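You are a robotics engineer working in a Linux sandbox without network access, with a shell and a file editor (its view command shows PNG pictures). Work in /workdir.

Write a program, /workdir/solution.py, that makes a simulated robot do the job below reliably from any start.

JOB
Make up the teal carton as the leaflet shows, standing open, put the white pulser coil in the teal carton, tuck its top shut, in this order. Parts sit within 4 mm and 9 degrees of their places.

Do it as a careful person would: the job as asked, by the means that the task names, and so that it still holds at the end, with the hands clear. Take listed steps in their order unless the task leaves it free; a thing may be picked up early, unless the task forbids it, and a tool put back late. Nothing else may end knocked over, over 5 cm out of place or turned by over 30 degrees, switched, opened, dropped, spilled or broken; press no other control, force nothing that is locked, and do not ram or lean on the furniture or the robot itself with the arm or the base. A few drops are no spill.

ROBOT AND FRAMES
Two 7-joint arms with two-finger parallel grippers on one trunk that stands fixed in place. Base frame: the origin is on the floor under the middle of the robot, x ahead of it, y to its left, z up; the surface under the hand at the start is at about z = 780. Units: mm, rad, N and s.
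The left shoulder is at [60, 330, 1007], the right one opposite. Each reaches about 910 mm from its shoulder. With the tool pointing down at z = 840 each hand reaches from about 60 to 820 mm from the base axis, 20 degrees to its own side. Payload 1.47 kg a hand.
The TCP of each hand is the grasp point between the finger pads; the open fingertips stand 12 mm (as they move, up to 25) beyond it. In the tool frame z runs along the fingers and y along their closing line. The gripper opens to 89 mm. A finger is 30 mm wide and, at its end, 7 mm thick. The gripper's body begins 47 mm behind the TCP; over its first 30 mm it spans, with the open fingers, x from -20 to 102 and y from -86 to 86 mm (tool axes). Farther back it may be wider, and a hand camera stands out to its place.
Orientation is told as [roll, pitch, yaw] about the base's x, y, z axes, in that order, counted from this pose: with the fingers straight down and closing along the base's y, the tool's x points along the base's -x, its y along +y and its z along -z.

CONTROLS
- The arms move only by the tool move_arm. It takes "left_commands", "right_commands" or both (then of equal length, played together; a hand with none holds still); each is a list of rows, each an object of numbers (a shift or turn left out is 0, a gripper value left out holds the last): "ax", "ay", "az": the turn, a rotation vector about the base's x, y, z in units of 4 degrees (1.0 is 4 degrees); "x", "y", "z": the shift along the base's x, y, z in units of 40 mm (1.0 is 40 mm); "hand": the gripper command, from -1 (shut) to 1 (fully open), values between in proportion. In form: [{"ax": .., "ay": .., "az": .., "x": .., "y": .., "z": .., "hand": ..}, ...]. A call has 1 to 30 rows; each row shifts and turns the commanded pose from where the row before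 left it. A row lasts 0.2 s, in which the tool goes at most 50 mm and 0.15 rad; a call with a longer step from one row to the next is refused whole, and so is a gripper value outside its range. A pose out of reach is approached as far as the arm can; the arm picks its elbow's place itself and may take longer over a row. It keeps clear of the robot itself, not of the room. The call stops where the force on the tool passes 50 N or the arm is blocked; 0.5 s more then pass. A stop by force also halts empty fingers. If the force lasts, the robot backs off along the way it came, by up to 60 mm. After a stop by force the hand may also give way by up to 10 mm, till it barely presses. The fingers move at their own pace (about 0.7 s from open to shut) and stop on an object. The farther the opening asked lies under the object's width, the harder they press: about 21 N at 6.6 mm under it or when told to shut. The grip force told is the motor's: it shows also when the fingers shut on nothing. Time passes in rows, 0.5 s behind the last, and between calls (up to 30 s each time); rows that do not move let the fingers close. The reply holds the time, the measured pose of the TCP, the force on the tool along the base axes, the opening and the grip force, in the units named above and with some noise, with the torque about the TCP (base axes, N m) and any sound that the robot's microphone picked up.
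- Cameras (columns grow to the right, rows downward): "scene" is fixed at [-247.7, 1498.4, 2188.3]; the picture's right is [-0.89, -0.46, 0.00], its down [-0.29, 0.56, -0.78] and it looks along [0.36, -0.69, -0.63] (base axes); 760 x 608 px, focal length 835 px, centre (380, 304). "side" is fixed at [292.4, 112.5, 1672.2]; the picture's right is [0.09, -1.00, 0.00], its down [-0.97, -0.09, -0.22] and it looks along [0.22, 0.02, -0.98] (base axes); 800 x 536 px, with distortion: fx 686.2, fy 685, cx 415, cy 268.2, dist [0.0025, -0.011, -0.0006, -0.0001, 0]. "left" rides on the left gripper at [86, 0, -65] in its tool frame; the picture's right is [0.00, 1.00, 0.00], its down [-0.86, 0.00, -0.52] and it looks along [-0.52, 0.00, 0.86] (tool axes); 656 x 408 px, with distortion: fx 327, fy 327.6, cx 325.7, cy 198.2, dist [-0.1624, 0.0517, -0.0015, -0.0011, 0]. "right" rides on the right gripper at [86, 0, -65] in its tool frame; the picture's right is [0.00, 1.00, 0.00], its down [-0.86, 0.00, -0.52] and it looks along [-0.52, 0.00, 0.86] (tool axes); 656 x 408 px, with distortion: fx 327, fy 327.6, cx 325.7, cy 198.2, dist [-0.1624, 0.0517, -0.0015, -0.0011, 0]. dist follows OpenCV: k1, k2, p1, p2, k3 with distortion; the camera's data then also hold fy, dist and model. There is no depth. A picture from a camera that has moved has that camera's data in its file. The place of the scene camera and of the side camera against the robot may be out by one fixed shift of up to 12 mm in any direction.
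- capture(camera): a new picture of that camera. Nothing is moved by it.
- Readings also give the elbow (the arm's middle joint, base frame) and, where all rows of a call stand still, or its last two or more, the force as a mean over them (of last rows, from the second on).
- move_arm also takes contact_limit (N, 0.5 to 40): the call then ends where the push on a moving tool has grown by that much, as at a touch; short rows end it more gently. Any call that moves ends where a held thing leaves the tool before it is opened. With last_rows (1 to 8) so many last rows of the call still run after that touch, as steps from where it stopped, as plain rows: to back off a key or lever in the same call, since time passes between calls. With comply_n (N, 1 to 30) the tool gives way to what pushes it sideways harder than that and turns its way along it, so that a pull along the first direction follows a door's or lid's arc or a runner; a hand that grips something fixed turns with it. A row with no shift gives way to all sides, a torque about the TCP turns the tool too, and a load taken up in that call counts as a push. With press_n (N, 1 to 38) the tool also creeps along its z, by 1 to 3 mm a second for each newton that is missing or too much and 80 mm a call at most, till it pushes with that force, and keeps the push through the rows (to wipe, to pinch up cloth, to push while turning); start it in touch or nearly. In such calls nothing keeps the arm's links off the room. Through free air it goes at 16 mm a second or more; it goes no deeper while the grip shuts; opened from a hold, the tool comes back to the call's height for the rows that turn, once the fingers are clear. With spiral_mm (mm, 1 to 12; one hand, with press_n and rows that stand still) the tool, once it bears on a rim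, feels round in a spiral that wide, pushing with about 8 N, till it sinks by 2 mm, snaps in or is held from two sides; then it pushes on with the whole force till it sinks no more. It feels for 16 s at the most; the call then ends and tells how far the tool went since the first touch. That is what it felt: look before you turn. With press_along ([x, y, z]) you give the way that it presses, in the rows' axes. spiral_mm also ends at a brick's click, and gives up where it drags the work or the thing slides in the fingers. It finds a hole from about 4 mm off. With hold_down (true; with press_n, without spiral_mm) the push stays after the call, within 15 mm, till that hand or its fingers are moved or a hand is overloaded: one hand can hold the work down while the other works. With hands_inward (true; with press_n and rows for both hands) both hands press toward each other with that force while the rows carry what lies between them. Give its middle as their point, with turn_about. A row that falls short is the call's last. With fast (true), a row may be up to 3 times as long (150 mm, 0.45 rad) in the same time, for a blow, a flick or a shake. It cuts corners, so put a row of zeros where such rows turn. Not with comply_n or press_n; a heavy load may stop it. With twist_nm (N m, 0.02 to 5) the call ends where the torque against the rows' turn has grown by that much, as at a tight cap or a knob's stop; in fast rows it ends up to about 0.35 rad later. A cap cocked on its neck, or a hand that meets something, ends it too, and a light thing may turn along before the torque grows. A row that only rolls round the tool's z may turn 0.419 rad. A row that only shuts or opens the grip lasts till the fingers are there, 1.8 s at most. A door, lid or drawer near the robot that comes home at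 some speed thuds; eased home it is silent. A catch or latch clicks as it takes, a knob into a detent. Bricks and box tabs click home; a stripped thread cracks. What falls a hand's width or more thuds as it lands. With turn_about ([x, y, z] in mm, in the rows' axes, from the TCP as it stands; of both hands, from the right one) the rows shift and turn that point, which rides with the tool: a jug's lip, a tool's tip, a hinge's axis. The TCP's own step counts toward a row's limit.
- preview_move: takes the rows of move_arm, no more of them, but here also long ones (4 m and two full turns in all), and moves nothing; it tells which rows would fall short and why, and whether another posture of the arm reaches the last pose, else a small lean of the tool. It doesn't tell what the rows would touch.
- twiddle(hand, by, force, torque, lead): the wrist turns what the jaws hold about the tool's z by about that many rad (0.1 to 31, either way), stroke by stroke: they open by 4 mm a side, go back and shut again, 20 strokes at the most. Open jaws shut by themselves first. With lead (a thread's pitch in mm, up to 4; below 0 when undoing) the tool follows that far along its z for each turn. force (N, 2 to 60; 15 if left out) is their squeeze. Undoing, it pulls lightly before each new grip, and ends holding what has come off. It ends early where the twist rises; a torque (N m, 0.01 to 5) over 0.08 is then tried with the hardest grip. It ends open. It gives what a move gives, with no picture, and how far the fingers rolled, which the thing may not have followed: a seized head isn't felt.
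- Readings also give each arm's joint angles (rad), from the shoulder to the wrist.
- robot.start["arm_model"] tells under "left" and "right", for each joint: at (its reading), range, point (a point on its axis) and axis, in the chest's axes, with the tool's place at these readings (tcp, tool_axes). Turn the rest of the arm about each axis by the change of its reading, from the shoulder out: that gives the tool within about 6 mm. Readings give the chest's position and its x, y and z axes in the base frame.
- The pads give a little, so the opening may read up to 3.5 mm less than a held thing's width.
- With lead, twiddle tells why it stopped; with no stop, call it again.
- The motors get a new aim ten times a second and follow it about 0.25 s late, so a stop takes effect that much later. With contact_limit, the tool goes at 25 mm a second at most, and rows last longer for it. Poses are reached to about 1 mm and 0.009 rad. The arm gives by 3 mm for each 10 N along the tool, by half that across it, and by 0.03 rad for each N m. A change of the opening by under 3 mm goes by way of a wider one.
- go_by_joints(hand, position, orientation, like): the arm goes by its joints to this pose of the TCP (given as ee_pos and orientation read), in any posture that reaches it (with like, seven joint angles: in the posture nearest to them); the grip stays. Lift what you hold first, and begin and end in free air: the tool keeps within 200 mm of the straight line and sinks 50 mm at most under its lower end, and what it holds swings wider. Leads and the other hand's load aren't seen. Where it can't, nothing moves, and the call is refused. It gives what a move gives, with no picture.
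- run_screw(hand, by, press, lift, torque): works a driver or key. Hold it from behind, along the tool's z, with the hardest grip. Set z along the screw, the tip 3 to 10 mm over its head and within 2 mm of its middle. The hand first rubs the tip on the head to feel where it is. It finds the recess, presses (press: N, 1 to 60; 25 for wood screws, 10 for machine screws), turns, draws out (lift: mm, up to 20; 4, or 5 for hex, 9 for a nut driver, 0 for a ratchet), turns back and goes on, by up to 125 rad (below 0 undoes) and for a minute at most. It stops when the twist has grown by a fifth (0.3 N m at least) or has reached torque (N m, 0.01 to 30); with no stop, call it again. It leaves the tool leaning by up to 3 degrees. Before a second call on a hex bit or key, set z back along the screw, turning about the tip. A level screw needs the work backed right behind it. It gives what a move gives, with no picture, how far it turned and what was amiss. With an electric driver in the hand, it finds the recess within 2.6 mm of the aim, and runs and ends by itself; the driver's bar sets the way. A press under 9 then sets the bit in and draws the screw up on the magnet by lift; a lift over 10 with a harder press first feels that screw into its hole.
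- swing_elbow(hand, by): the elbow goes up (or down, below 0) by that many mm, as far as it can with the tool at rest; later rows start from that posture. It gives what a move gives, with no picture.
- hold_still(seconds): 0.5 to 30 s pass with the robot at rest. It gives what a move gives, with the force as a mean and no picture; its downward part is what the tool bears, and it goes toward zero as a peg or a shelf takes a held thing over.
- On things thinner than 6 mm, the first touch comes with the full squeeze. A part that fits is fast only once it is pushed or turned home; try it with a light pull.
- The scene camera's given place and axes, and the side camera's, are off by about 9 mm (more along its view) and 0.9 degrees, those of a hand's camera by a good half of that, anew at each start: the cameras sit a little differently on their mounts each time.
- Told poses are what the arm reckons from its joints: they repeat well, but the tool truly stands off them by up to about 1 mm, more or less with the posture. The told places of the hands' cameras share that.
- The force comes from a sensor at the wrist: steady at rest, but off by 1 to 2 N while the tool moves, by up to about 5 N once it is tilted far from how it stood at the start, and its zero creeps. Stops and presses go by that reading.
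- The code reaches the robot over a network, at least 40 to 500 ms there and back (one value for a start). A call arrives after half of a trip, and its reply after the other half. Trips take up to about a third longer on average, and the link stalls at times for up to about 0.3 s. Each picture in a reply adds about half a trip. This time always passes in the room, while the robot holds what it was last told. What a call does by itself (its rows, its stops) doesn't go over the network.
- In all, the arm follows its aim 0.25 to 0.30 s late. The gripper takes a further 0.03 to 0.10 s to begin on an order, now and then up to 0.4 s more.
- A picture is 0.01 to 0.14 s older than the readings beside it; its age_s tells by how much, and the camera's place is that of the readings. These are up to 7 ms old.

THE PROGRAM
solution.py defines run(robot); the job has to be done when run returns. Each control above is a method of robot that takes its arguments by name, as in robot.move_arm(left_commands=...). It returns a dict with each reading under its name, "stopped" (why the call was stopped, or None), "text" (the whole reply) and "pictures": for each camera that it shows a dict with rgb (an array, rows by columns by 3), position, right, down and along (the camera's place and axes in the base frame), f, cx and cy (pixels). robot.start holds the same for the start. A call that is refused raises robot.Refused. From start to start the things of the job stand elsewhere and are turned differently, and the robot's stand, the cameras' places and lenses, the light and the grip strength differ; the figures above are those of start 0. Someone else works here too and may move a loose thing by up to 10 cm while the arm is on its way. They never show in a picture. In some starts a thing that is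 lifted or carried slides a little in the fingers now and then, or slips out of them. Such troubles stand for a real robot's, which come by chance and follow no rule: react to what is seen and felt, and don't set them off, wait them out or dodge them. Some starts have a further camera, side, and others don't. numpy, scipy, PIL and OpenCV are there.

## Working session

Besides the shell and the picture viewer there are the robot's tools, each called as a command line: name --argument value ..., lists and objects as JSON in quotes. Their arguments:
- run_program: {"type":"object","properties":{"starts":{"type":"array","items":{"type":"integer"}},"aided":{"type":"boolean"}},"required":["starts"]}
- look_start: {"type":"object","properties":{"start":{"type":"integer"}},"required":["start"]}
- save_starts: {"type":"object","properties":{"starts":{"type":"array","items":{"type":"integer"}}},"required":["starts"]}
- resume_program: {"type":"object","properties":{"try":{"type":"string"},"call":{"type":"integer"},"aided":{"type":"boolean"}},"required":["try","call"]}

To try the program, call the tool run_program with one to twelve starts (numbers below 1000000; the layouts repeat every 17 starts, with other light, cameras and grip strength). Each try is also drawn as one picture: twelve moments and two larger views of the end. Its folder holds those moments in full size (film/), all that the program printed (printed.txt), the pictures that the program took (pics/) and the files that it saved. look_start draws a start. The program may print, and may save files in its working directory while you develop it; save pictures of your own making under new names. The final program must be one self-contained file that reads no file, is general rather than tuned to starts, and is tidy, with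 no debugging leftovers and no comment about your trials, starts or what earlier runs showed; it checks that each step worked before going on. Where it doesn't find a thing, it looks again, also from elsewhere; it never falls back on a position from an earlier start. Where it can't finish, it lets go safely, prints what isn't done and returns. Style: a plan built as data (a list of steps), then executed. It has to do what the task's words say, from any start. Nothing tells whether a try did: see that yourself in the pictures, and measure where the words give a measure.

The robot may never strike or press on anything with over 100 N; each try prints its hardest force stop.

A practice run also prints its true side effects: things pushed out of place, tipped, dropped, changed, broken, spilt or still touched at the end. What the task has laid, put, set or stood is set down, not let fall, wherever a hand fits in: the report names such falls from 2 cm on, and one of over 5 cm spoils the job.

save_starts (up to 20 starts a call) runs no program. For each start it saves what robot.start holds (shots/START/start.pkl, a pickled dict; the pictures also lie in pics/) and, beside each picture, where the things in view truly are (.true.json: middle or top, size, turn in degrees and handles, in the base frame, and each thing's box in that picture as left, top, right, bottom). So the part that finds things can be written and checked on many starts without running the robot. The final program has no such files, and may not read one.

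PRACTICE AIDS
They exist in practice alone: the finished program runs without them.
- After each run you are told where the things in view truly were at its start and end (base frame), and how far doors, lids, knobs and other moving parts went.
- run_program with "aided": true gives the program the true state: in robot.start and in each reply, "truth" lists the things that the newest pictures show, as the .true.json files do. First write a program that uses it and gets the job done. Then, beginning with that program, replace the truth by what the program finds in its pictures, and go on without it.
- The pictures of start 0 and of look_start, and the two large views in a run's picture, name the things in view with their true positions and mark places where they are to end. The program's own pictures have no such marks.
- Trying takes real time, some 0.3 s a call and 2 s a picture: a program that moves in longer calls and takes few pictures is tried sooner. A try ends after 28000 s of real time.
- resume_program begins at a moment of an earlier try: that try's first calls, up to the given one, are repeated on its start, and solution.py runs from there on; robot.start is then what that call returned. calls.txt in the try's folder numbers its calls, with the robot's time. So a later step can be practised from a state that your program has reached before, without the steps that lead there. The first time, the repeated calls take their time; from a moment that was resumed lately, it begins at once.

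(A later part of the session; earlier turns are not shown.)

```bash
cd /workdir && ls && wc -l src/*.py && diff -r src src_096 | head -200
```

```text
crop.py
drop1.py
dv.py
e1.py
e2.py
e3.py
e4.py
e5.py
e6.py
e7.py
e8.py
ed.py
exp.py
kin.py
lay.py
lib.py
mk.py
mk.sh
mont.py
mounts.pkl
p1.py
p2.py
p3.py
p4.py
p5.py
p6.py
p7.py
p8.py
p9.py
pics
probe.py
probe2.py
probe3.py
probe4.py
probe5.py
probe6.py
probe7.py
probe8.py
pv.py
reach.py
rp.sh
runs
s1.py
s2.py
s3.py
shots
slip1.py
solution.py
src
src_054
src_060
src_075
src_079
src_087
src_095
src_096
start0
t1.py
t10.py
t11.py
t12.py
t13.py
t14.py
t15.py
t16.py
t17.py
t18.py
t19.py
t2.py
t20.py
t21.py
t22.py
t23.py
t24.py
t25.py
t26.py
t27.py
t28.py
t29.py
t3.py
t30.py
t31.py
t32.py
t33.py
t34.py
t35.py
t36.py
t37.py
t38.py
t39.py
t4.py
t40.py
t41.py
t42.py
t43.py
t44.py
t45.py
t46.py
t47.py
t48.py
t49.py
t5.py
t50.py
t51.py
t52.py
t6.py
t7.py
t8.py
t9.py
v
vt.py
x_job.py
  127 src/a_geom.py
  164 src/b_arm.py
  475 src/c_see.py
  754 src/d_job.py
   67 src/e_plan.py
  124 src/z_dev.py
 1711 total
diff -r src/d_job.py src_096/d_job.py
30c30
< RIM, ENTRY = 94, 97                    # a tuck bent this far meets the wall's rim, or goes in behind it
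---
> ENTRY = 101                            # a tuck bent this far goes in between the wall and the dust flaps
588c588
<         for _ in range(24):
---
>         for _ in range(9):
590c590
<             if tuck > RIM:
---
>             if tuck > ENTRY - 2:
592,593c592,593
<             arm.grip(arm.opening - np.clip((RIM - tuck) / 9, 0.35, 1.5))
<         return RIM < tuck < RIM + 13
---
>             arm.grip(arm.opening - np.clip((ENTRY - tuck) / 4.5, 0.8, 2.5))
>         return abs(tuck - ENTRY) < 6.5
596,597c596
<         """Lower the lid gently. As long as the tuck meets the rim, it is bent a little more; tells
<         whether it went into the slot."""
---
>         """Take the finger off the tuck, and lower the lid till the tuck is in the slot."""
600,607c599,600
<         self.trace((11.5, x, 5.8, arm.opening, 1), (11.5, x, 4, arm.opening, 1), step=1.5)
<         pivot = apply(arm.aim, (0, arm.opening / 2, finger_length(arm.opening)))
<         lowered = about(pivot, self.E[:3, 1], -12) @ arm.aim
<         for _ in range(16):
<             if not arm.attempt(lowered, step=1, turn=0.02, contact_limit=1.5):
<                 return True
<             arm.grip(arm.opening - 0.4)
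<         return False
---
>         self.trace(*[(lean, x + out, z, arm.opening, 1) for lean, out, z in ((11, 0, 5.8), (10, 0, 2.4), (2.5, 1, 2.4))],
>                    step=1.5)
626c619
<             if not (self.aim_tuck(end) and self.dip_tuck()):
---
>             if not self.aim_tuck(end):
628c621,622
<                 raise Setback("the tuck does not find the slot")
---
>                 raise Setback("the tuck does not point at the slot")
>             self.dip_tuck()
diff -r src/z_dev.py src_096/z_dev.py
19c19
<             elif o.get('stopped') and 'held thing' not in o['stopped'] and DEV['tag']!='stand' and k.get('contact_limit')!=1.5:note('<'+o['stopped'][:60]+'>')
---
>             elif o.get('stopped') and 'held thing' not in o['stopped'] and DEV['tag']!='stand':note('<'+o['stopped'][:60]+'>')
```

```bash
cd /workdir && cat src/a_geom.py src/b_arm.py
```

```text
"""Make up a reverse tuck end carton, put the pulser coil in and tuck the top shut.

The left hand opens the flat blank and holds the carton, the right hand works its flaps.

Carton frame: origin in the middle, x toward the front (the panel with the bottom lid),
y toward the top, z toward the side that the left hand comes from.
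End frame: origin in the middle of an opening, z out of it, x from the lid's hinge toward
the side where the tuck goes in, y away from the left hand.
Units: mm, degrees and N.
"""
import re
from collections import Counter, namedtuple
from contextlib import suppress
from dataclasses import dataclass, replace
from itertools import chain, islice, product

import cv2
import numpy as np
from scipy.spatial import ConvexHull
from scipy.spatial.transform import Rotation

TABLE = 780.0            # height of the table
SIDE = 44.0              # the carton is a cube
HALF = SIDE / 2
LID, TUCK, FLAP = 43.0, 13.3, 21.4
CARD = 0.3               # half the thickness of the card
REST, BLOCK = 16.5, 23.0  # the blank lies this high on its rest; the middle of the rest's block
COIL_WIDE = 24.0         # width of the coil's white block
PIN, PIN_TOP = 9.7, 19.0  # its copper pins: how far from the middle, how high
OPEN = 88.8              # widest opening of a gripper
BEVEL = 1.2              # of the fingertips' corners
MOUNT_DOUBT = (3, 3, 8, 0.4, 0.4, 0.4)   # how far a hand camera may sit off its told place
PLAIN, TEAL, NAVY = range(3)             # the inks on the carton
X, Y, Z = np.eye(3)


class Setback(Exception):
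    """A step did not work; the plan goes on at the step named as remedy, or tries this one again."""

    def __init__(self, what, remedy=None):
        super().__init__(what)
        self.remedy = remedy


# ---------------------------------------------------------------- geometry

def unit(v):
    v = np.asarray(v, float)
    return v / np.linalg.norm(v)


def rot(axis, degrees):
    return cv2.Rodrigues(unit(axis) * np.radians(degrees))[0]


def rotvec(R):
    return Rotation.from_matrix(R).as_rotvec()


def pose(R=np.eye(3), p=(0, 0, 0)):
    T = np.eye(4)
    T[:3, :3], T[:3, 3] = R, p
    return T


def frame(z, x):
    z = unit(z)
    x = unit(x - z * (x @ z))
    return np.column_stack([x, np.cross(z, x), z])


def inv(T):
    return pose(T[:3, :3].T, -T[:3, :3].T @ T[:3, 3])


def apply(T, points):
    return np.asarray(points, float) @ T[:3, :3].T + T[:3, 3]


def shift(T, by):
    return pose(T[:3, :3], T[:3, 3] + by)


def nudge(change):
    """The motion given by a shift and a rotation vector in degrees."""
    return pose(cv2.Rodrigues(np.radians(change[3:6]))[0], change[:3])


def about(point, axis, degrees):
    """The motion that turns things about a line."""
    R = rot(axis, degrees)
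    return pose(R, point - R @ point)


def heading(v):
    return np.degrees(np.arctan2(v[1], v[0]))


def wrap(angle, period=360.0):
    return (angle + period / 2) % period - period / 2


def down(yaw):
    """Fingers straight down, the camera on the side that yaw points to."""
    return frame(-Z, rot(Z, yaw) @ X)


def level(K):
    """The frame on the table under a lying carton, with y toward its top."""
    return pose(rot(Z, heading(K[:3, 1]) - 90), [*K[:2, 3], TABLE])


def finger_length(gap):
    """How far the fingertips stand beyond the TCP; the fingers swing on parallel links."""
    return np.sqrt(55.0 ** 2 - (gap / 2 - 9) ** 2) - 30.04


def tips(F, R, point, gap, finger=0):
    """Waypoint with the fingertips at a point of the frame F: their middle (finger 0), or the
    inner edge of the finger on the tool's +y (1) or -y (-1) side."""
    tcp = np.asarray(point, float) - R[:, 2] * finger_length(gap) - R[:, 1] * finger * gap / 2
    return F @ pose(R, tcp), gap


BASE = pose()
ENDS = {"bottom": pose(frame(-Y, -X), -HALF * Y), "top": pose(frame(Y, X), HALF * Y)}
FOLDS = {"top": slice(7, 9), "bottom": slice(9, 11)}   # their places among a carton's changes


# ---------------------------------------------------------------- the arms

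class Link:
    """The robot and its newest readings."""

    def __init__(self, robot):
        self.robot = robot
        self.reading = robot.start

    def call(self, control, **arguments):
        try:
            self.reading = getattr(self.robot, control)(**arguments)
        except self.robot.Refused as refusal:
            raise Setback(f"{control} was refused: {refusal}") from refusal
        return self.reading["stopped"]

    def wait(self, seconds):
        self.call("hold_still", seconds=seconds)


Load = namedtuple("Load", "width remedy")   # what a hand holds, and the step that finds it if it is lost


class Arm:
    """One arm. Waypoints are poses of the TCP, or pairs of a pose and an opening."""
    SHORT = "it fell short"

    def __init__(self, link, side):
        self.link, self.side = link, side
        self.aim = self.pose
        self.opening = self.gap
        self.mount = np.zeros(6)       # how the camera sits off its told place
        self.load = None

    def read(self, name):
        return self.link.reading[f"{self.side}_{name}"]

    @property
    def pose(self):
        turn = Rotation.from_euler("xyz", self.read("orientation")).as_matrix()
        return pose(turn @ down(180), self.read("ee_pos"))

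    @property
    def gap(self):
        return self.read("finger_gap")

    @property
    def force(self):
        return np.array(self.read("contact_force"))

    def look(self, *waypoints):
        """A picture from the end of these waypoints, or from as near to it as the arm reaches."""
        if waypoints:
            self.hover(*waypoints, strict=False)
        return View(self.link.robot.capture(camera=self.side)["pictures"][self.side], self.mount)

    def rows(self, waypoints, step, turn):
        """Rows of move_arm along the waypoints, each with the pose and opening it ends at."""
        rows, T, gap = [], self.aim, self.opening
        for waypoint in waypoints:
            goal, goal_gap = waypoint if isinstance(waypoint, tuple) else (waypoint, gap)
            way, spin = goal[:3, 3] - T[:3, 3], rotvec(goal[:3, :3] @ T[:3, :3].T)
            n = int(np.ceil(max(np.linalg.norm(way) / step, np.linalg.norm(spin) / turn, 1)))
            values = np.r_[way / 40, np.degrees(spin) / 4] / n
            for part in np.arange(1, n + 1) / n:
                row = dict(zip(("x", "y", "z", "ax", "ay", "az"), values.tolist()))
                opening = gap + (goal_gap - gap) * part
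                if goal_gap != gap:
                    row["hand"] = self.command(opening)
                there = pose(cv2.Rodrigues(spin * part)[0] @ T[:3, :3], T[:3, 3] + way * part)
                rows.append((row, there, opening))
            T, gap = goal, goal_gap
        return rows

    @staticmethod
    def command(gap):
        return float(np.clip(gap / 44.5 - 1, -1, 1))

    def attempt(self, *waypoints, step=40, turn=0.13, **options):
        """Go along the waypoints; returns why the arm stopped short, or None."""
        rows = self.rows(waypoints, step, turn)
        while rows:
            batch = rows[:30]
            stopped = self.send([row for row, _, _ in batch], **options)
            if not stopped:
                _, self.aim, self.opening = batch[-1]
                rows = rows[30:]
                if np.linalg.norm((self.pose - self.aim)[:3, 3]) < 6:
                    continue
                stopped = self.SHORT
            self.aim = self.pose
            row = re.search(r"row (\d+)", stopped)
            if "held thing left" not in stopped or not row:
                return stopped
            # The opening shows no loss, so it was only a flap that slipped off a finger.
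            rest = rows[min(int(row.group(1)), len(rows)) - 1:]
            self.opening = rest[0][2]
            rows = self.rows([(T, gap) for _, T, gap in rest], step, turn)
        return None

    def send(self, rows, **options):
        stopped = self.link.call("move_arm", **{f"{self.side}_commands": rows}, **options)
        if self.load and self.gap < self.load.width - 4:
            remedy, self.load, self.aim = self.load.remedy, None, self.pose
            raise Setback(f"the {self.side} hand has lost its load", remedy)
        return stopped

    def move(self, *waypoints, strict=True, **options):
        """Go along the waypoints; unless strict, as near to them as the arm reaches."""
        stopped = self.attempt(*waypoints, **options)
        if stopped and (strict or stopped != self.SHORT):
            raise Setback(f"the {self.side} arm stopped: {stopped}")

    def hover(self, *waypoints, **options):
        """Move to a place in free air, and count what follows from where the tool truly is."""
        self.move(*waypoints, **options)
        self.aim = self.pose

    def turn_to(self, waypoint, **options):
        """Hover to a waypoint with the fingers down, turning the way that the wrist allows."""
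        T = waypoint[0] if isinstance(waypoint, tuple) else waypoint
        now, then = (wrap(heading(F[:3, 0]) - 30) + 30 for F in (self.aim, T))
        between = [pose(down((now + then) / 2), (self.aim + T)[:3, 3] / 2)] if abs(now - then) > 150 else []
        self.hover(*between, waypoint, **options)

    def rise(self, height, **options):
        if self.aim[2, 3] < height:
            self.hover(shift(self.aim, (height - self.aim[2, 3]) * Z), strict=False, **options)

    def back_off(self, distance, **options):
        self.hover(shift(self.aim, -self.aim[:3, 2] * distance), **options)

    def grip(self, gap):
        self.send([{"hand": self.command(gap)}])
        self.opening = gap

    def seize(self, load, gap):
        """Shut on a thing, and watch from now on that it stays in the fingers."""
        self.grip(gap)
        if abs(self.gap - load.width) > 4:
            raise Setback(f"the {self.side} hand has missed its grip", load.remedy)
        self.load = load

    def release(self, gap):
        self.load = None
        self.grip(gap)

    def lower(self, T):
        """Bring the load down to a pose till it touches; tells whether it got there."""
        self.hover(shift(T, 45 * Z))
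        self.attempt(shift(T, 6 * Z), step=5, contact_limit=5)
        self.attempt(shift(T, -6 * Z), step=1, contact_limit=3.5)
        return self.pose[2, 3] < T[2, 3] + 10

    def swing(self, T, posture):
        """Go to a pose high in free air by the joints, in about the posture given."""
        angles = Rotation.from_matrix(T[:3, :3] @ down(180).T).as_euler("xyz")
        stopped = self.link.call("go_by_joints", hand=self.side, position=T[:3, 3].tolist(),
                                 orientation=angles.tolist(), like=list(posture))
        self.aim = self.pose
        if stopped:
            raise Setback(f"the {self.side} arm stopped: {stopped}")
```

```bash
cd /workdir && sed -n 1,400p src/d_job.py
```

```text
# ---------------------------------------------------------------- the job

def holder_grip(pitch, tip):
    """The left TCP in the carton frame: fingers on front and back, the hand pitched toward the top."""
    return tips(BASE, rot(X, -pitch) @ frame(-Z, Y), tip, SIDE)[0]


def across(lean=0, away=0):
    """The right hand in an end frame, closing across the lid's hinge; it leans toward the
    tuck's side and away from the left hand."""
    return rot(X, -away) @ frame(rot(Y, lean) @ -Z, Y)


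def facing(point, distance, yaw, lean=0, aside=0):
    """A hand that points at a place from that far, leaning toward its camera's side and across."""
    R = rot(Z, yaw) @ rot(Y, lean) @ rot(X, aside) @ down(0)
    return pose(R, point - R @ (25, 0, distance))


ALONG = frame(-Z, -X)                  # the right hand closing along the lid's hinge
CARRY, STEADY = holder_grip(15, (0, -3.5, -4)), holder_grip(25, (0, -3.5, 9))
UPRIGHT = pose(frame(Y, -X))           # the carton on its spot, the top lid's hinge away from the robot
INVERTED = pose(rot(X, -90))
CLEAR = pose(rot(X, -3), (0, 4, 0.6))  # keeps the right hand off the left one's camera
BETWEEN = pose(rot(X, -5), (0, -2, 1))     # the same, with the fingers between the upright dust flaps
REACHING = pose(rot(X, -8), (0, 1, 0.6))   # the same, with the fingertips low
HOLDING = pose(rot(X, -8), (0, -4, 1.3))   # the same, with a fingertip on both dust flaps
RIM, ENTRY = 94, 97                    # a tuck bent this far meets the wall's rim, or goes in behind it
STATION = 170                          # the carton is made up this high over the table
SHOULDER = {"left": np.array([60, 330]), "right": np.array([60, -330])}
LOOKOUTS = ((0, (530, -20)), (30, (520, 170)), (-20, (560, -140)), (-70, (520, -20)))
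CARTON, COIL = Load(SIDE, "find the carton"), Load(COIL_WIDE, "find the coil")
SIDELONG = (-0.34, -0.29, -0.17, 2.5, 1.03, 1.47, -2.24)   # the left arm with its hand level
PARKING = {"left": (pose(down(0), (380, 380, 1110)), (0.3, 0.15, 0.05, 2.0, 0.0, 1.0, 0.4)),
           "right": (pose(down(0), (400, -300, 1100)), (0.7, 0.2, 0.0, 1.6, 0.0, 1.3, 0.5))}


class Job:
    def __init__(self, robot):
        self.link = Link(robot)
        self.left, self.right = Arm(self.link, "left"), Arm(self.link, "right")
        self.views = [View(robot.start["pictures"][arm.side], arm.mount)
                      for arm in (self.right, self.left) if arm.side in robot.start["pictures"]]
        self.carton = None             # as last seen
        self.rest = self.table = self.coil = self.spot = self.station = None
        self.grip = CARRY              # the left TCP in the carton frame
        self.E = None                  # the end being worked on
        self.coil_grip = None          # the right TCP where it took the coil, and its lean
        self.packed = False            # whether the coil is in the carton

    def park(self, arm):
        arm.rise(TABLE + 220)
        arm.swing(*PARKING[arm.side])

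    def look_around(self, *likely):
        """Pictures of the table from one place after another, those of the likely places first."""
        self.park(self.right)
        self.park(self.left)
        for yaw, place in chain(((0, place[:2]) for place in likely), LOOKOUTS):
            yield self.right.look(facing(np.r_[place, TABLE], 215, yaw, -22, 15 * (place[1] > 100)))

    def set_down(self, arm, T):
        """Put a hand's load on the table with the TCP at T, and take the hand away."""
        arm.lower(T)
        arm.release(arm.load.width + 18)
        arm.back_off(85, step=15)

    # ------------------------------------------------------------ finding things

    def find_blank(self):
        for view in chain(() if self.carton else self.views, self.look_around()):
            matches = [search(view, [lying(place, yaw, 6) for yaw in range(0, 360, 10)], 24, 4)
                       for place in patches(view, TABLE + REST)]
            score, blank = max(matches, key=lambda match: match[0], default=(0, None))
            if score > 0.45:
                self.carton, share = fit([view], blank, (1, 5, 5, 6, 0, 0, 0, 3))
                if share > 0.6:
                    self.park(self.left)
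                    return
        raise Setback("the flat carton is not in sight")

    def calibrate(self, arm, poses):
        """Solve the place of a hand's camera, and that of the blank, from several views of it."""
        views = [arm.look(T) for T in poses]
        blank, share = fit(views, self.carton, (0.5, 12, 12, 4, 1, 1, 1, 3), arm.mount, reach=40)
        if share < 0.6:
            arm.mount[:] = 0
            self.park(arm)
            raise Setback("the flat carton is not where it was", "find the blank")
        arm.mount[:3] -= finger_miss(views, arm.pose, arm.gap) * arm.pose[:3, 2] @ views[-1].told[:3, :3]
        self.carton = fit(views, blank, (2, 2, 2, 1, 1, 1, 1, 3), reach=4)[0]

    def survey(self):
        place, arm = self.carton.K[:3, 3], self.right
        toward = heading(place[:2] - SHOULDER["right"])
        self.park(arm)
        way = rot(Z, toward) @ rot(Y, -30) @ -Z
        poses = [pose(frame(way, rot(Z, toward + yaw) @ X), place - 150 * way) for yaw in (-95, -10, 75)]
        self.calibrate(arm, poses)
        self.rest = level(self.carton.K)
        views = self.views[:1] + list(islice(self.look_around(), 2))
        self.table = TableMap(views, place)
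        self.find_coil(views)
        self.choose_spot()
        self.park(arm)

    def find_coil(self, views=(), likely=(), skip=()):
        """Pick out likely places in wide views, and look at each from close by."""
        arm, seen = self.right, list(skip)
        rest = apply(self.rest, [(x, 0, PIN_TOP) for x in (-25, 0, 25)])
        for view in chain(views, self.look_around(*likely)):
            for score, F in spot_coil(view, pose(p=(550, 0, TABLE + PIN_TOP)), 330, 12):
                place = F[:3, 3]
                if score < 0.06 or self.table.at(self.table.to_edge, place)[0] < 15:
                    continue
                if all(np.linalg.norm(place - other) > 25 for other in chain(seen, rest)):
                    seen.append(place)
                    toward = heading(place[:2] - SHOULDER["right"])
                    score, F = spot_coil(arm.look(facing(place, 135, toward, -18)), pose(p=place), 30)[0]
                    if score > 0.14:
                        self.coil = F
                        return
        raise Setback("the coil is not in sight")

    def recover_coil(self):
        """Look for a lost coil in the carton, then under the hand, then all over the table."""
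        under = self.right.aim[:3, 3]
        self.right.rise(TABLE + 150)
        if self.sight_contents():
            return "steady the carton"
        self.find_coil(likely=[under], skip=[self.carton.K[:3, 3]])
        return "pick up the coil"

    def look_from_three_sides(self, place):
        toward, views = heading(place[:2] - SHOULDER["right"]), []
        for turn, lean in ((-130, 32), (0, 5), (120, 32)):
            self.right.turn_to(facing(place, 180, toward + turn, lean), strict=False)
            views.append(self.right.look())
        return views

    def find_carton(self):
        """Find a carton that was dropped or moved, and see how it has come to rest."""
        last = self.left.aim if self.carton.K[2, 3] > TABLE + 60 else self.carton.K
        last, seen = np.r_[last[:2, 3], TABLE + HALF], []
        self.park(self.right)
        self.park(self.left)
        nearby = self.look_from_three_sides(last)   # from above, an open carton shows no print
        for view in chain(nearby, self.look_around()):
            for place in sorted(patches(view, TABLE + HALF), key=lambda place: np.linalg.norm(place - last)):
                off = np.linalg.norm(place - last)
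                if off > 350 or self.table.at(self.table.to_tall, place)[0] < 3:
                    continue
                if all(np.linalg.norm(place - other) > 30 for other in seen):
                    seen.append(place)
                    views = nearby if off < 40 else self.look_from_three_sides(place)
                    carton, score = locate(views, self.carton, place)
                    if score > 0.4:
                        return self.take_up(carton)
        raise Setback("the carton is not in sight")

    def take_up(self, carton):
        """Bring the hands to a carton that was found again; tells how to go on with it."""
        self.carton = carton
        if carton.upright:
            return "restand the carton"
        if self.packed:
            raise Setback("the carton has fallen over with the coil in it")
        self.park(self.right)
        self.left.turn_to((pose(down(heading(carton.K[:3, 1])), carton.K[:3, 3] + 150 * Z), 76))
        return "lift the carton"

    def choose_spot(self):
        """The place for the carton that leaves both hands the most room, near the rest, and the
        station: a place in the air near it where the right hand reaches well."""
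        def lack(have, need):
            return np.maximum(need - have, 0)

        places = np.array([(x, y, TABLE) for x in range(455, 720, 6) for y in range(-250, 250, 6)])
        rest = apply(self.rest, [(x, y, 0) for x in (-40, 0, 45) for y in (-22, 22)])
        reach = {side: np.linalg.norm(places[:, :2] - SHOULDER[side], axis=1) for side in SHOULDER}
        table, options = self.table, []
        for yaw in (-8, -2, 5, 14, 23):
            R = rot(Z, yaw)
            near = (np.r_[rest, [self.coil[:3, 3]]] - places[:, None]) @ R
            apart = np.linalg.norm(near[..., :2], axis=2)
            lane = np.hypot(lack(55, abs(near[..., 0])), lack(70, abs(near[..., 1] - 90)))
            to_edge = table.at(table.to_edge, places)
            hemmed = 5 * lack(to_edge, 40) + 0.35 * lack(to_edge, 90) + 5 * lack(750, reach["left"])
            for behind, need in ((-100, 80), (-80, 75), (0, 112), (100, 80), (200, 45), (300, 15)):
                hemmed += 2 * lack(table.at(table.to_tall, places + R @ Y * behind), need)
            cost = hemmed + 5 * lack(645, reach["right"])
            cost += 3 * lack(apart[:, :-1].min(1), 75) + 3 * lack(lane[:, :-1].min(1), 8)
            cost += 2 * lack(apart[:, -1], 95) + 2 * lack(lane[:, -1], 22)
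            cost += 1.5 * lack(self.coil_grips(places, R @ X)[1].max(0), 18)
            cost += 0.03 * np.linalg.norm(places - self.rest[:3, 3], axis=1) + 0.1 * abs(yaw - 12)
            spot = places[cost.argmin()]
            aloft = hemmed + 20 * lack(585, reach["right"]) + 0.1 * np.linalg.norm(places - spot, axis=1)
            options.append((cost.min(), pose(R, spot), pose(R, places[aloft.argmin()] + STATION * Z)))
        _, self.spot, self.station = min(options, key=lambda option: option[0])

    # ------------------------------------------------------------ opening the blank

    def sight_blank(self):
        place, yaw = self.carton.K[:3, 3], heading(self.carton.K[:3, 1])
        self.park(self.left)
        self.calibrate(self.left, [facing(place, 115, turn, lean)
                                   for turn, lean in ((yaw - 170, -18), (yaw - 85, -18), (yaw, 12), (yaw, -15))])
        self.rest = level(self.carton.K)

    def astray(self):
        """How far the blank has to go along the rest, so that a finger gets behind its lower edge."""
        near, far = apply(inv(self.rest), self.carton.edges)
        return -4 - near[0] if near[2] < far[2] - 1 else (44 if self.carton.flat else 53) - far[0]

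    def open_blank(self):
        """Squeeze the blank by its folded edges and bend it past square, so that it stays open."""
        arm, R, blank = self.left, down(90), self.carton
        near, far = apply(inv(level(blank.K)), blank.edges)
        slope, edge = heading((far - near)[::2]), np.linalg.norm(far - near) / 2
        fresh = blank.flat and near[2] > far[2] - 1    # it lies as it came, over the rest's rib
        way = 1 if fresh or slope > 0 else -1          # toward the robot or away from it
        D = level(blank.K) @ pose(rot(Y, -slope), (REST + HALF * np.sin(np.radians(blank.corner))) * Z)
        deep, steep = 13 if fresh else 8, 15 if blank.flat else 9
        side = -1 if fresh else way                    # the finger at the higher edge goes down first
        push = np.clip((4.5 if fresh else 2) - side * self.astray(), 1.5, 9)

        def first_finger(out, z, lean):
            return tips(D, rot(Y, side * lean) @ R, (side * (edge + out), 0, z), OPEN, side)

        def both(x, z, lean, gap):
            leaning = rot(Y, -way * lean) @ R
            return tips(self.rest, leaning, np.array([BLOCK + way * (x - BLOCK), 0, z]) + 10.5 * leaning[:, 2], gap)

        arm.hover(first_finger(7, 70, steep), first_finger(5, 19, steep))
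        for last in (False, True):
            seen, share = fit([arm.look()], blank, (1, 4, 4, 3, 1, 1, 3, 3))
            if share < 0.4 or np.linalg.norm((seen.K - blank.K)[:3, 3]) > 4:
                raise Setback("the flat carton has moved", "find the blank" if fresh else "find the carton")
            if not last:
                arm.move(first_finger(3.5, -deep, steep), step=5, contact_limit=3 if fresh else 8)
        gripping = first_finger(-push, -min(deep, 11), 0.5)
        arm.move(first_finger(-push, -deep, steep), first_finger(-push, -deep, deep / 2), gripping,
                 step=5, turn=0.03, contact_limit=8)
        if fresh:                      # the grip stalls till the hand rises
            arm.grip(37)
            rises = [shift(arm.aim, D[:3, :3] @ by) for by in ((0, 0, 3), (0, 0, 7), (8, 0, 36.7))]
            arm.attempt(*rises, both(24, 58, 2, 37), step=45)
            arm.attempt(both(22, 57, 12, 37), both(18.8, 54.6, 22, 37), step=10)
        else:                          # its lowest corner stays on the rest's block
            path = []
            for gap in np.linspace(min(2 * edge - 1, 85), 37, 13):
                half = np.degrees(np.arccos(gap / 2 / SIDE))
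                lean = min(half, 22 if way > 0 else 34)
                x, _, z = rot(Y, -lean) @ Z * SIDE * np.sin(np.radians(half))
                path.append(both(38 + x, 15.5 + z, lean, gap))
            arm.attempt(*path, turn=0.15)
        if arm.gap > 80:
            arm.move(gripping[0], step=10, contact_limit=3)
            arm.grip(OPEN)
            arm.back_off(50, step=10)
            raise Setback("the flat carton does not open", "find the blank")
        self.link.wait(1)
        arm.move(both(19, 50, 22, 48), both(17, 46, 20, 58), both(14, 44, 12, 68), both(14, 44, 0, 76),
                 step=10, turn=0.05)
        self.link.wait(1)
        self.carton = lying(arm.aim[:3, 3], heading(self.rest[:3, 0]), 90)
        arm.hover(shift(arm.aim, 45 * Z))

    def sight_lying(self):
        arm, K = self.left, self.carton.K
        views = [arm.look((facing(K[:3, 3], 95, heading(K[:3, 1]), 10, aside), 76)) for aside in (-28, 0)]
        carton, score = refit(views, self.carton)
        if score < 0.4:
            raise Setback("the carton does not lie where it was", "find the carton")
        self.carton = carton

    def put_blank_back(self):
        """Push a blank that has slipped to where it can be gripped. Only its edges are touched:
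        squashed flat, it would not open any more."""
        def stroke(R, gap, finger, *stops):
            return [tips(self.rest, R, (x, 0, z), gap, finger) for x, z in stops]

        arm = self.left
        for _ in range(5):
            near, far = apply(inv(self.rest), self.carton.edges)
            by = self.astray()
            if abs(far[1]) > 25 or near[0] < -65 or far[2] < 10:
                raise Setback("the flat carton has fallen off its rest", "find the carton")
            if abs(by) < 2.7:
                return "open the blank"
            if by > 0:                 # with a finger on either side of the rest
                x = near[0] - 15
                path = stroke(down(0), 52, 0, (x - 10, 80), (x - 8, 30), (x - 8, 5), (x + by, 5), (x + by - 5, 5))
            else:
                x, touch = far[0], max(far[0] + by - 0.18 * (far[2] - 12), 45.5)
                path = stroke(rot(Y, 10) @ down(90), OPEN, 1,
                              (x - 12, 85), (x + 3, 40), (x + 3, 12), (touch, 12), (x + by + 5, 12))
            arm.turn_to(path[0])
            arm.hover(path[1], step=20)
            arm.attempt(*path[2:], step=3, contact_limit=8)
            arm.hover(shift(arm.aim, 70 * Z), step=15)
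            self.carton = replace(self.carton, K=shift(self.carton.K, by * self.rest[:3, 0]))
            self.sight_lying()
        raise Setback("the flat carton does not go back into its place")

    def lift_carton(self):
        """Take the lying carton by its upright walls and bring it to the station, bottom up."""
        arm = self.left
        self.sight_lying()
        if self.carton.corner < 50:
            raise Setback("the carton has folded flat again", "put the blank back")
        quarter = self.carton.quarter
        grip = shift(CARRY, quarter % 2 * 10 * Y)
        place, toward_top = self.carton.K[:3, 3], self.carton.K[:3, 1]
        slope = np.clip(np.degrees(np.arcsin(toward_top[2])), -15, 30)
        T = pose(rot(Z, heading(toward_top) - 90) @ rot(X, slope), place) @ grip
        arm.move(shift(T, 25 * Z), T, step=15)
        self.take_hold(pose(rot(Y, 90 * quarter)) @ grip if quarter else CARRY)
        arm.move(shift(T, 40 * Z), step=10)
        arm.turn_to(pose(self.station[:3, :3], place + 70 * Z) @ grip)
        arm.hover(self.station @ INVERTED @ CARRY)

    # ------------------------------------------------------------ the carton in the left hand

    def take_hold(self, grip):
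        self.left.seize(CARTON, 38)
        self.grip = grip

    @property
    def held(self):
        """Where the carton should be, going by the left hand."""
        return self.left.pose @ inv(self.grip)

    def inspect(self, end, doubt=(1.5, 3, 3, 3, 1, 1, 4)):
        """Look at the held carton from both hands; returns the right one's view, and how far the
        carton is off its place."""
        arm, K = self.right, self.held
        views = [self.left.look(), arm.look(tips(K @ ENDS[end], across(away=20), (0, 15, 80), arm.opening))]
        self.carton, share = fit(views, replace(self.carton, K=K), doubt)
        self.E = self.carton.K @ ENDS[end]
        if share < 0.4:
            raise Setback("the carton is not seen in the left hand")
        off = inv(K) @ self.carton.K
        return views[1], off[:3, 3], np.degrees(rotvec(off[:3, :3]))

    def reseat(self, grip, pinch):
        """Take the carton by its sides, and let the left hand grip it anew: that squares it.
        If the left hand is to come from another side, it makes room for the turn."""
        left, right, end = self.left, self.right, ENDS["bottom"]
        K, T, turning = self.held, left.pose, self.grip[:3, 2] @ grip[:3, 2] < 0.7
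        off = inv(K) @ self.carton.K
        tilt = np.degrees(rotvec(off[:3, :3])[0])
        E = K @ pose(rot(X, tilt * (abs(tilt) > 3)), off[:3, 3] * (0, 1, 1)) @ end
        right.turn_to(tips(E, ALONG, (0, 0, 75), 60))
        right.move(tips(E, ALONG, (0, 0, 30), 60), tips(E, ALONG, (0, 0, -8.5), SIDE)[0], step=15)
        right.grip(pinch)
        left.release(66 if turning else 54)
        try:
            goal = tips(T @ inv(grip) @ end, ALONG, (0, 0, -8.5), SIDE)[0]
            if turning:
                left.back_off(55, step=15)
                right.turn_to(goal, strict=False)
                left.move(T, step=10)
            right.attempt(goal, step=3, turn=0.05)
            self.take_hold(grip)
        finally:
            right.grip(58)
            right.back_off(85, step=20)

    def square(self):
        if self.grip[:3, 2] @ CARRY[:3, 2] < 0.7:
            self.carton = replace(self.carton, K=self.held)
            self.reseat(CARRY, 42)
        self.right.hover(tips(self.held @ ENDS["bottom"], across(away=20), (0, 60, 120), 60))
        self.inspect("bottom", (1.5, 5, 5, 6, 1, 1, 10))
        self.reseat(CARRY, 43)
        self.carton = replace(self.carton, corner=90)
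        _, off, turn = self.inspect("bottom")
        if abs(self.carton.corner - 90) > 5 or abs(off).max() > 4.5 or abs(turn).max() > 4:
            raise Setback("the carton is not square in the hand")

    def roll(self, way, K):
        left, right = self.left, self.right
        right.hover(shift(right.aim, (0, -120, 40)))
        left.hover(left.aim @ pose(rot(Z, 90 * way)), self.station @ K @ STEADY)

    def turn_over(self):
        self.reseat(STEADY, 41)
        self.roll(1, UPRIGHT)
        _, off, turn = self.inspect("top")
        if abs(off).max() > 5 or abs(turn).max() > 5:
            self.roll(-1, INVERTED)
            self.inspect("bottom", (1.5, 5, 5, 6, 1, 1, 2))
            raise Setback("the carton has slid in the fingers")

    # ------------------------------------------------------------ the carton on its spot

    @property
```

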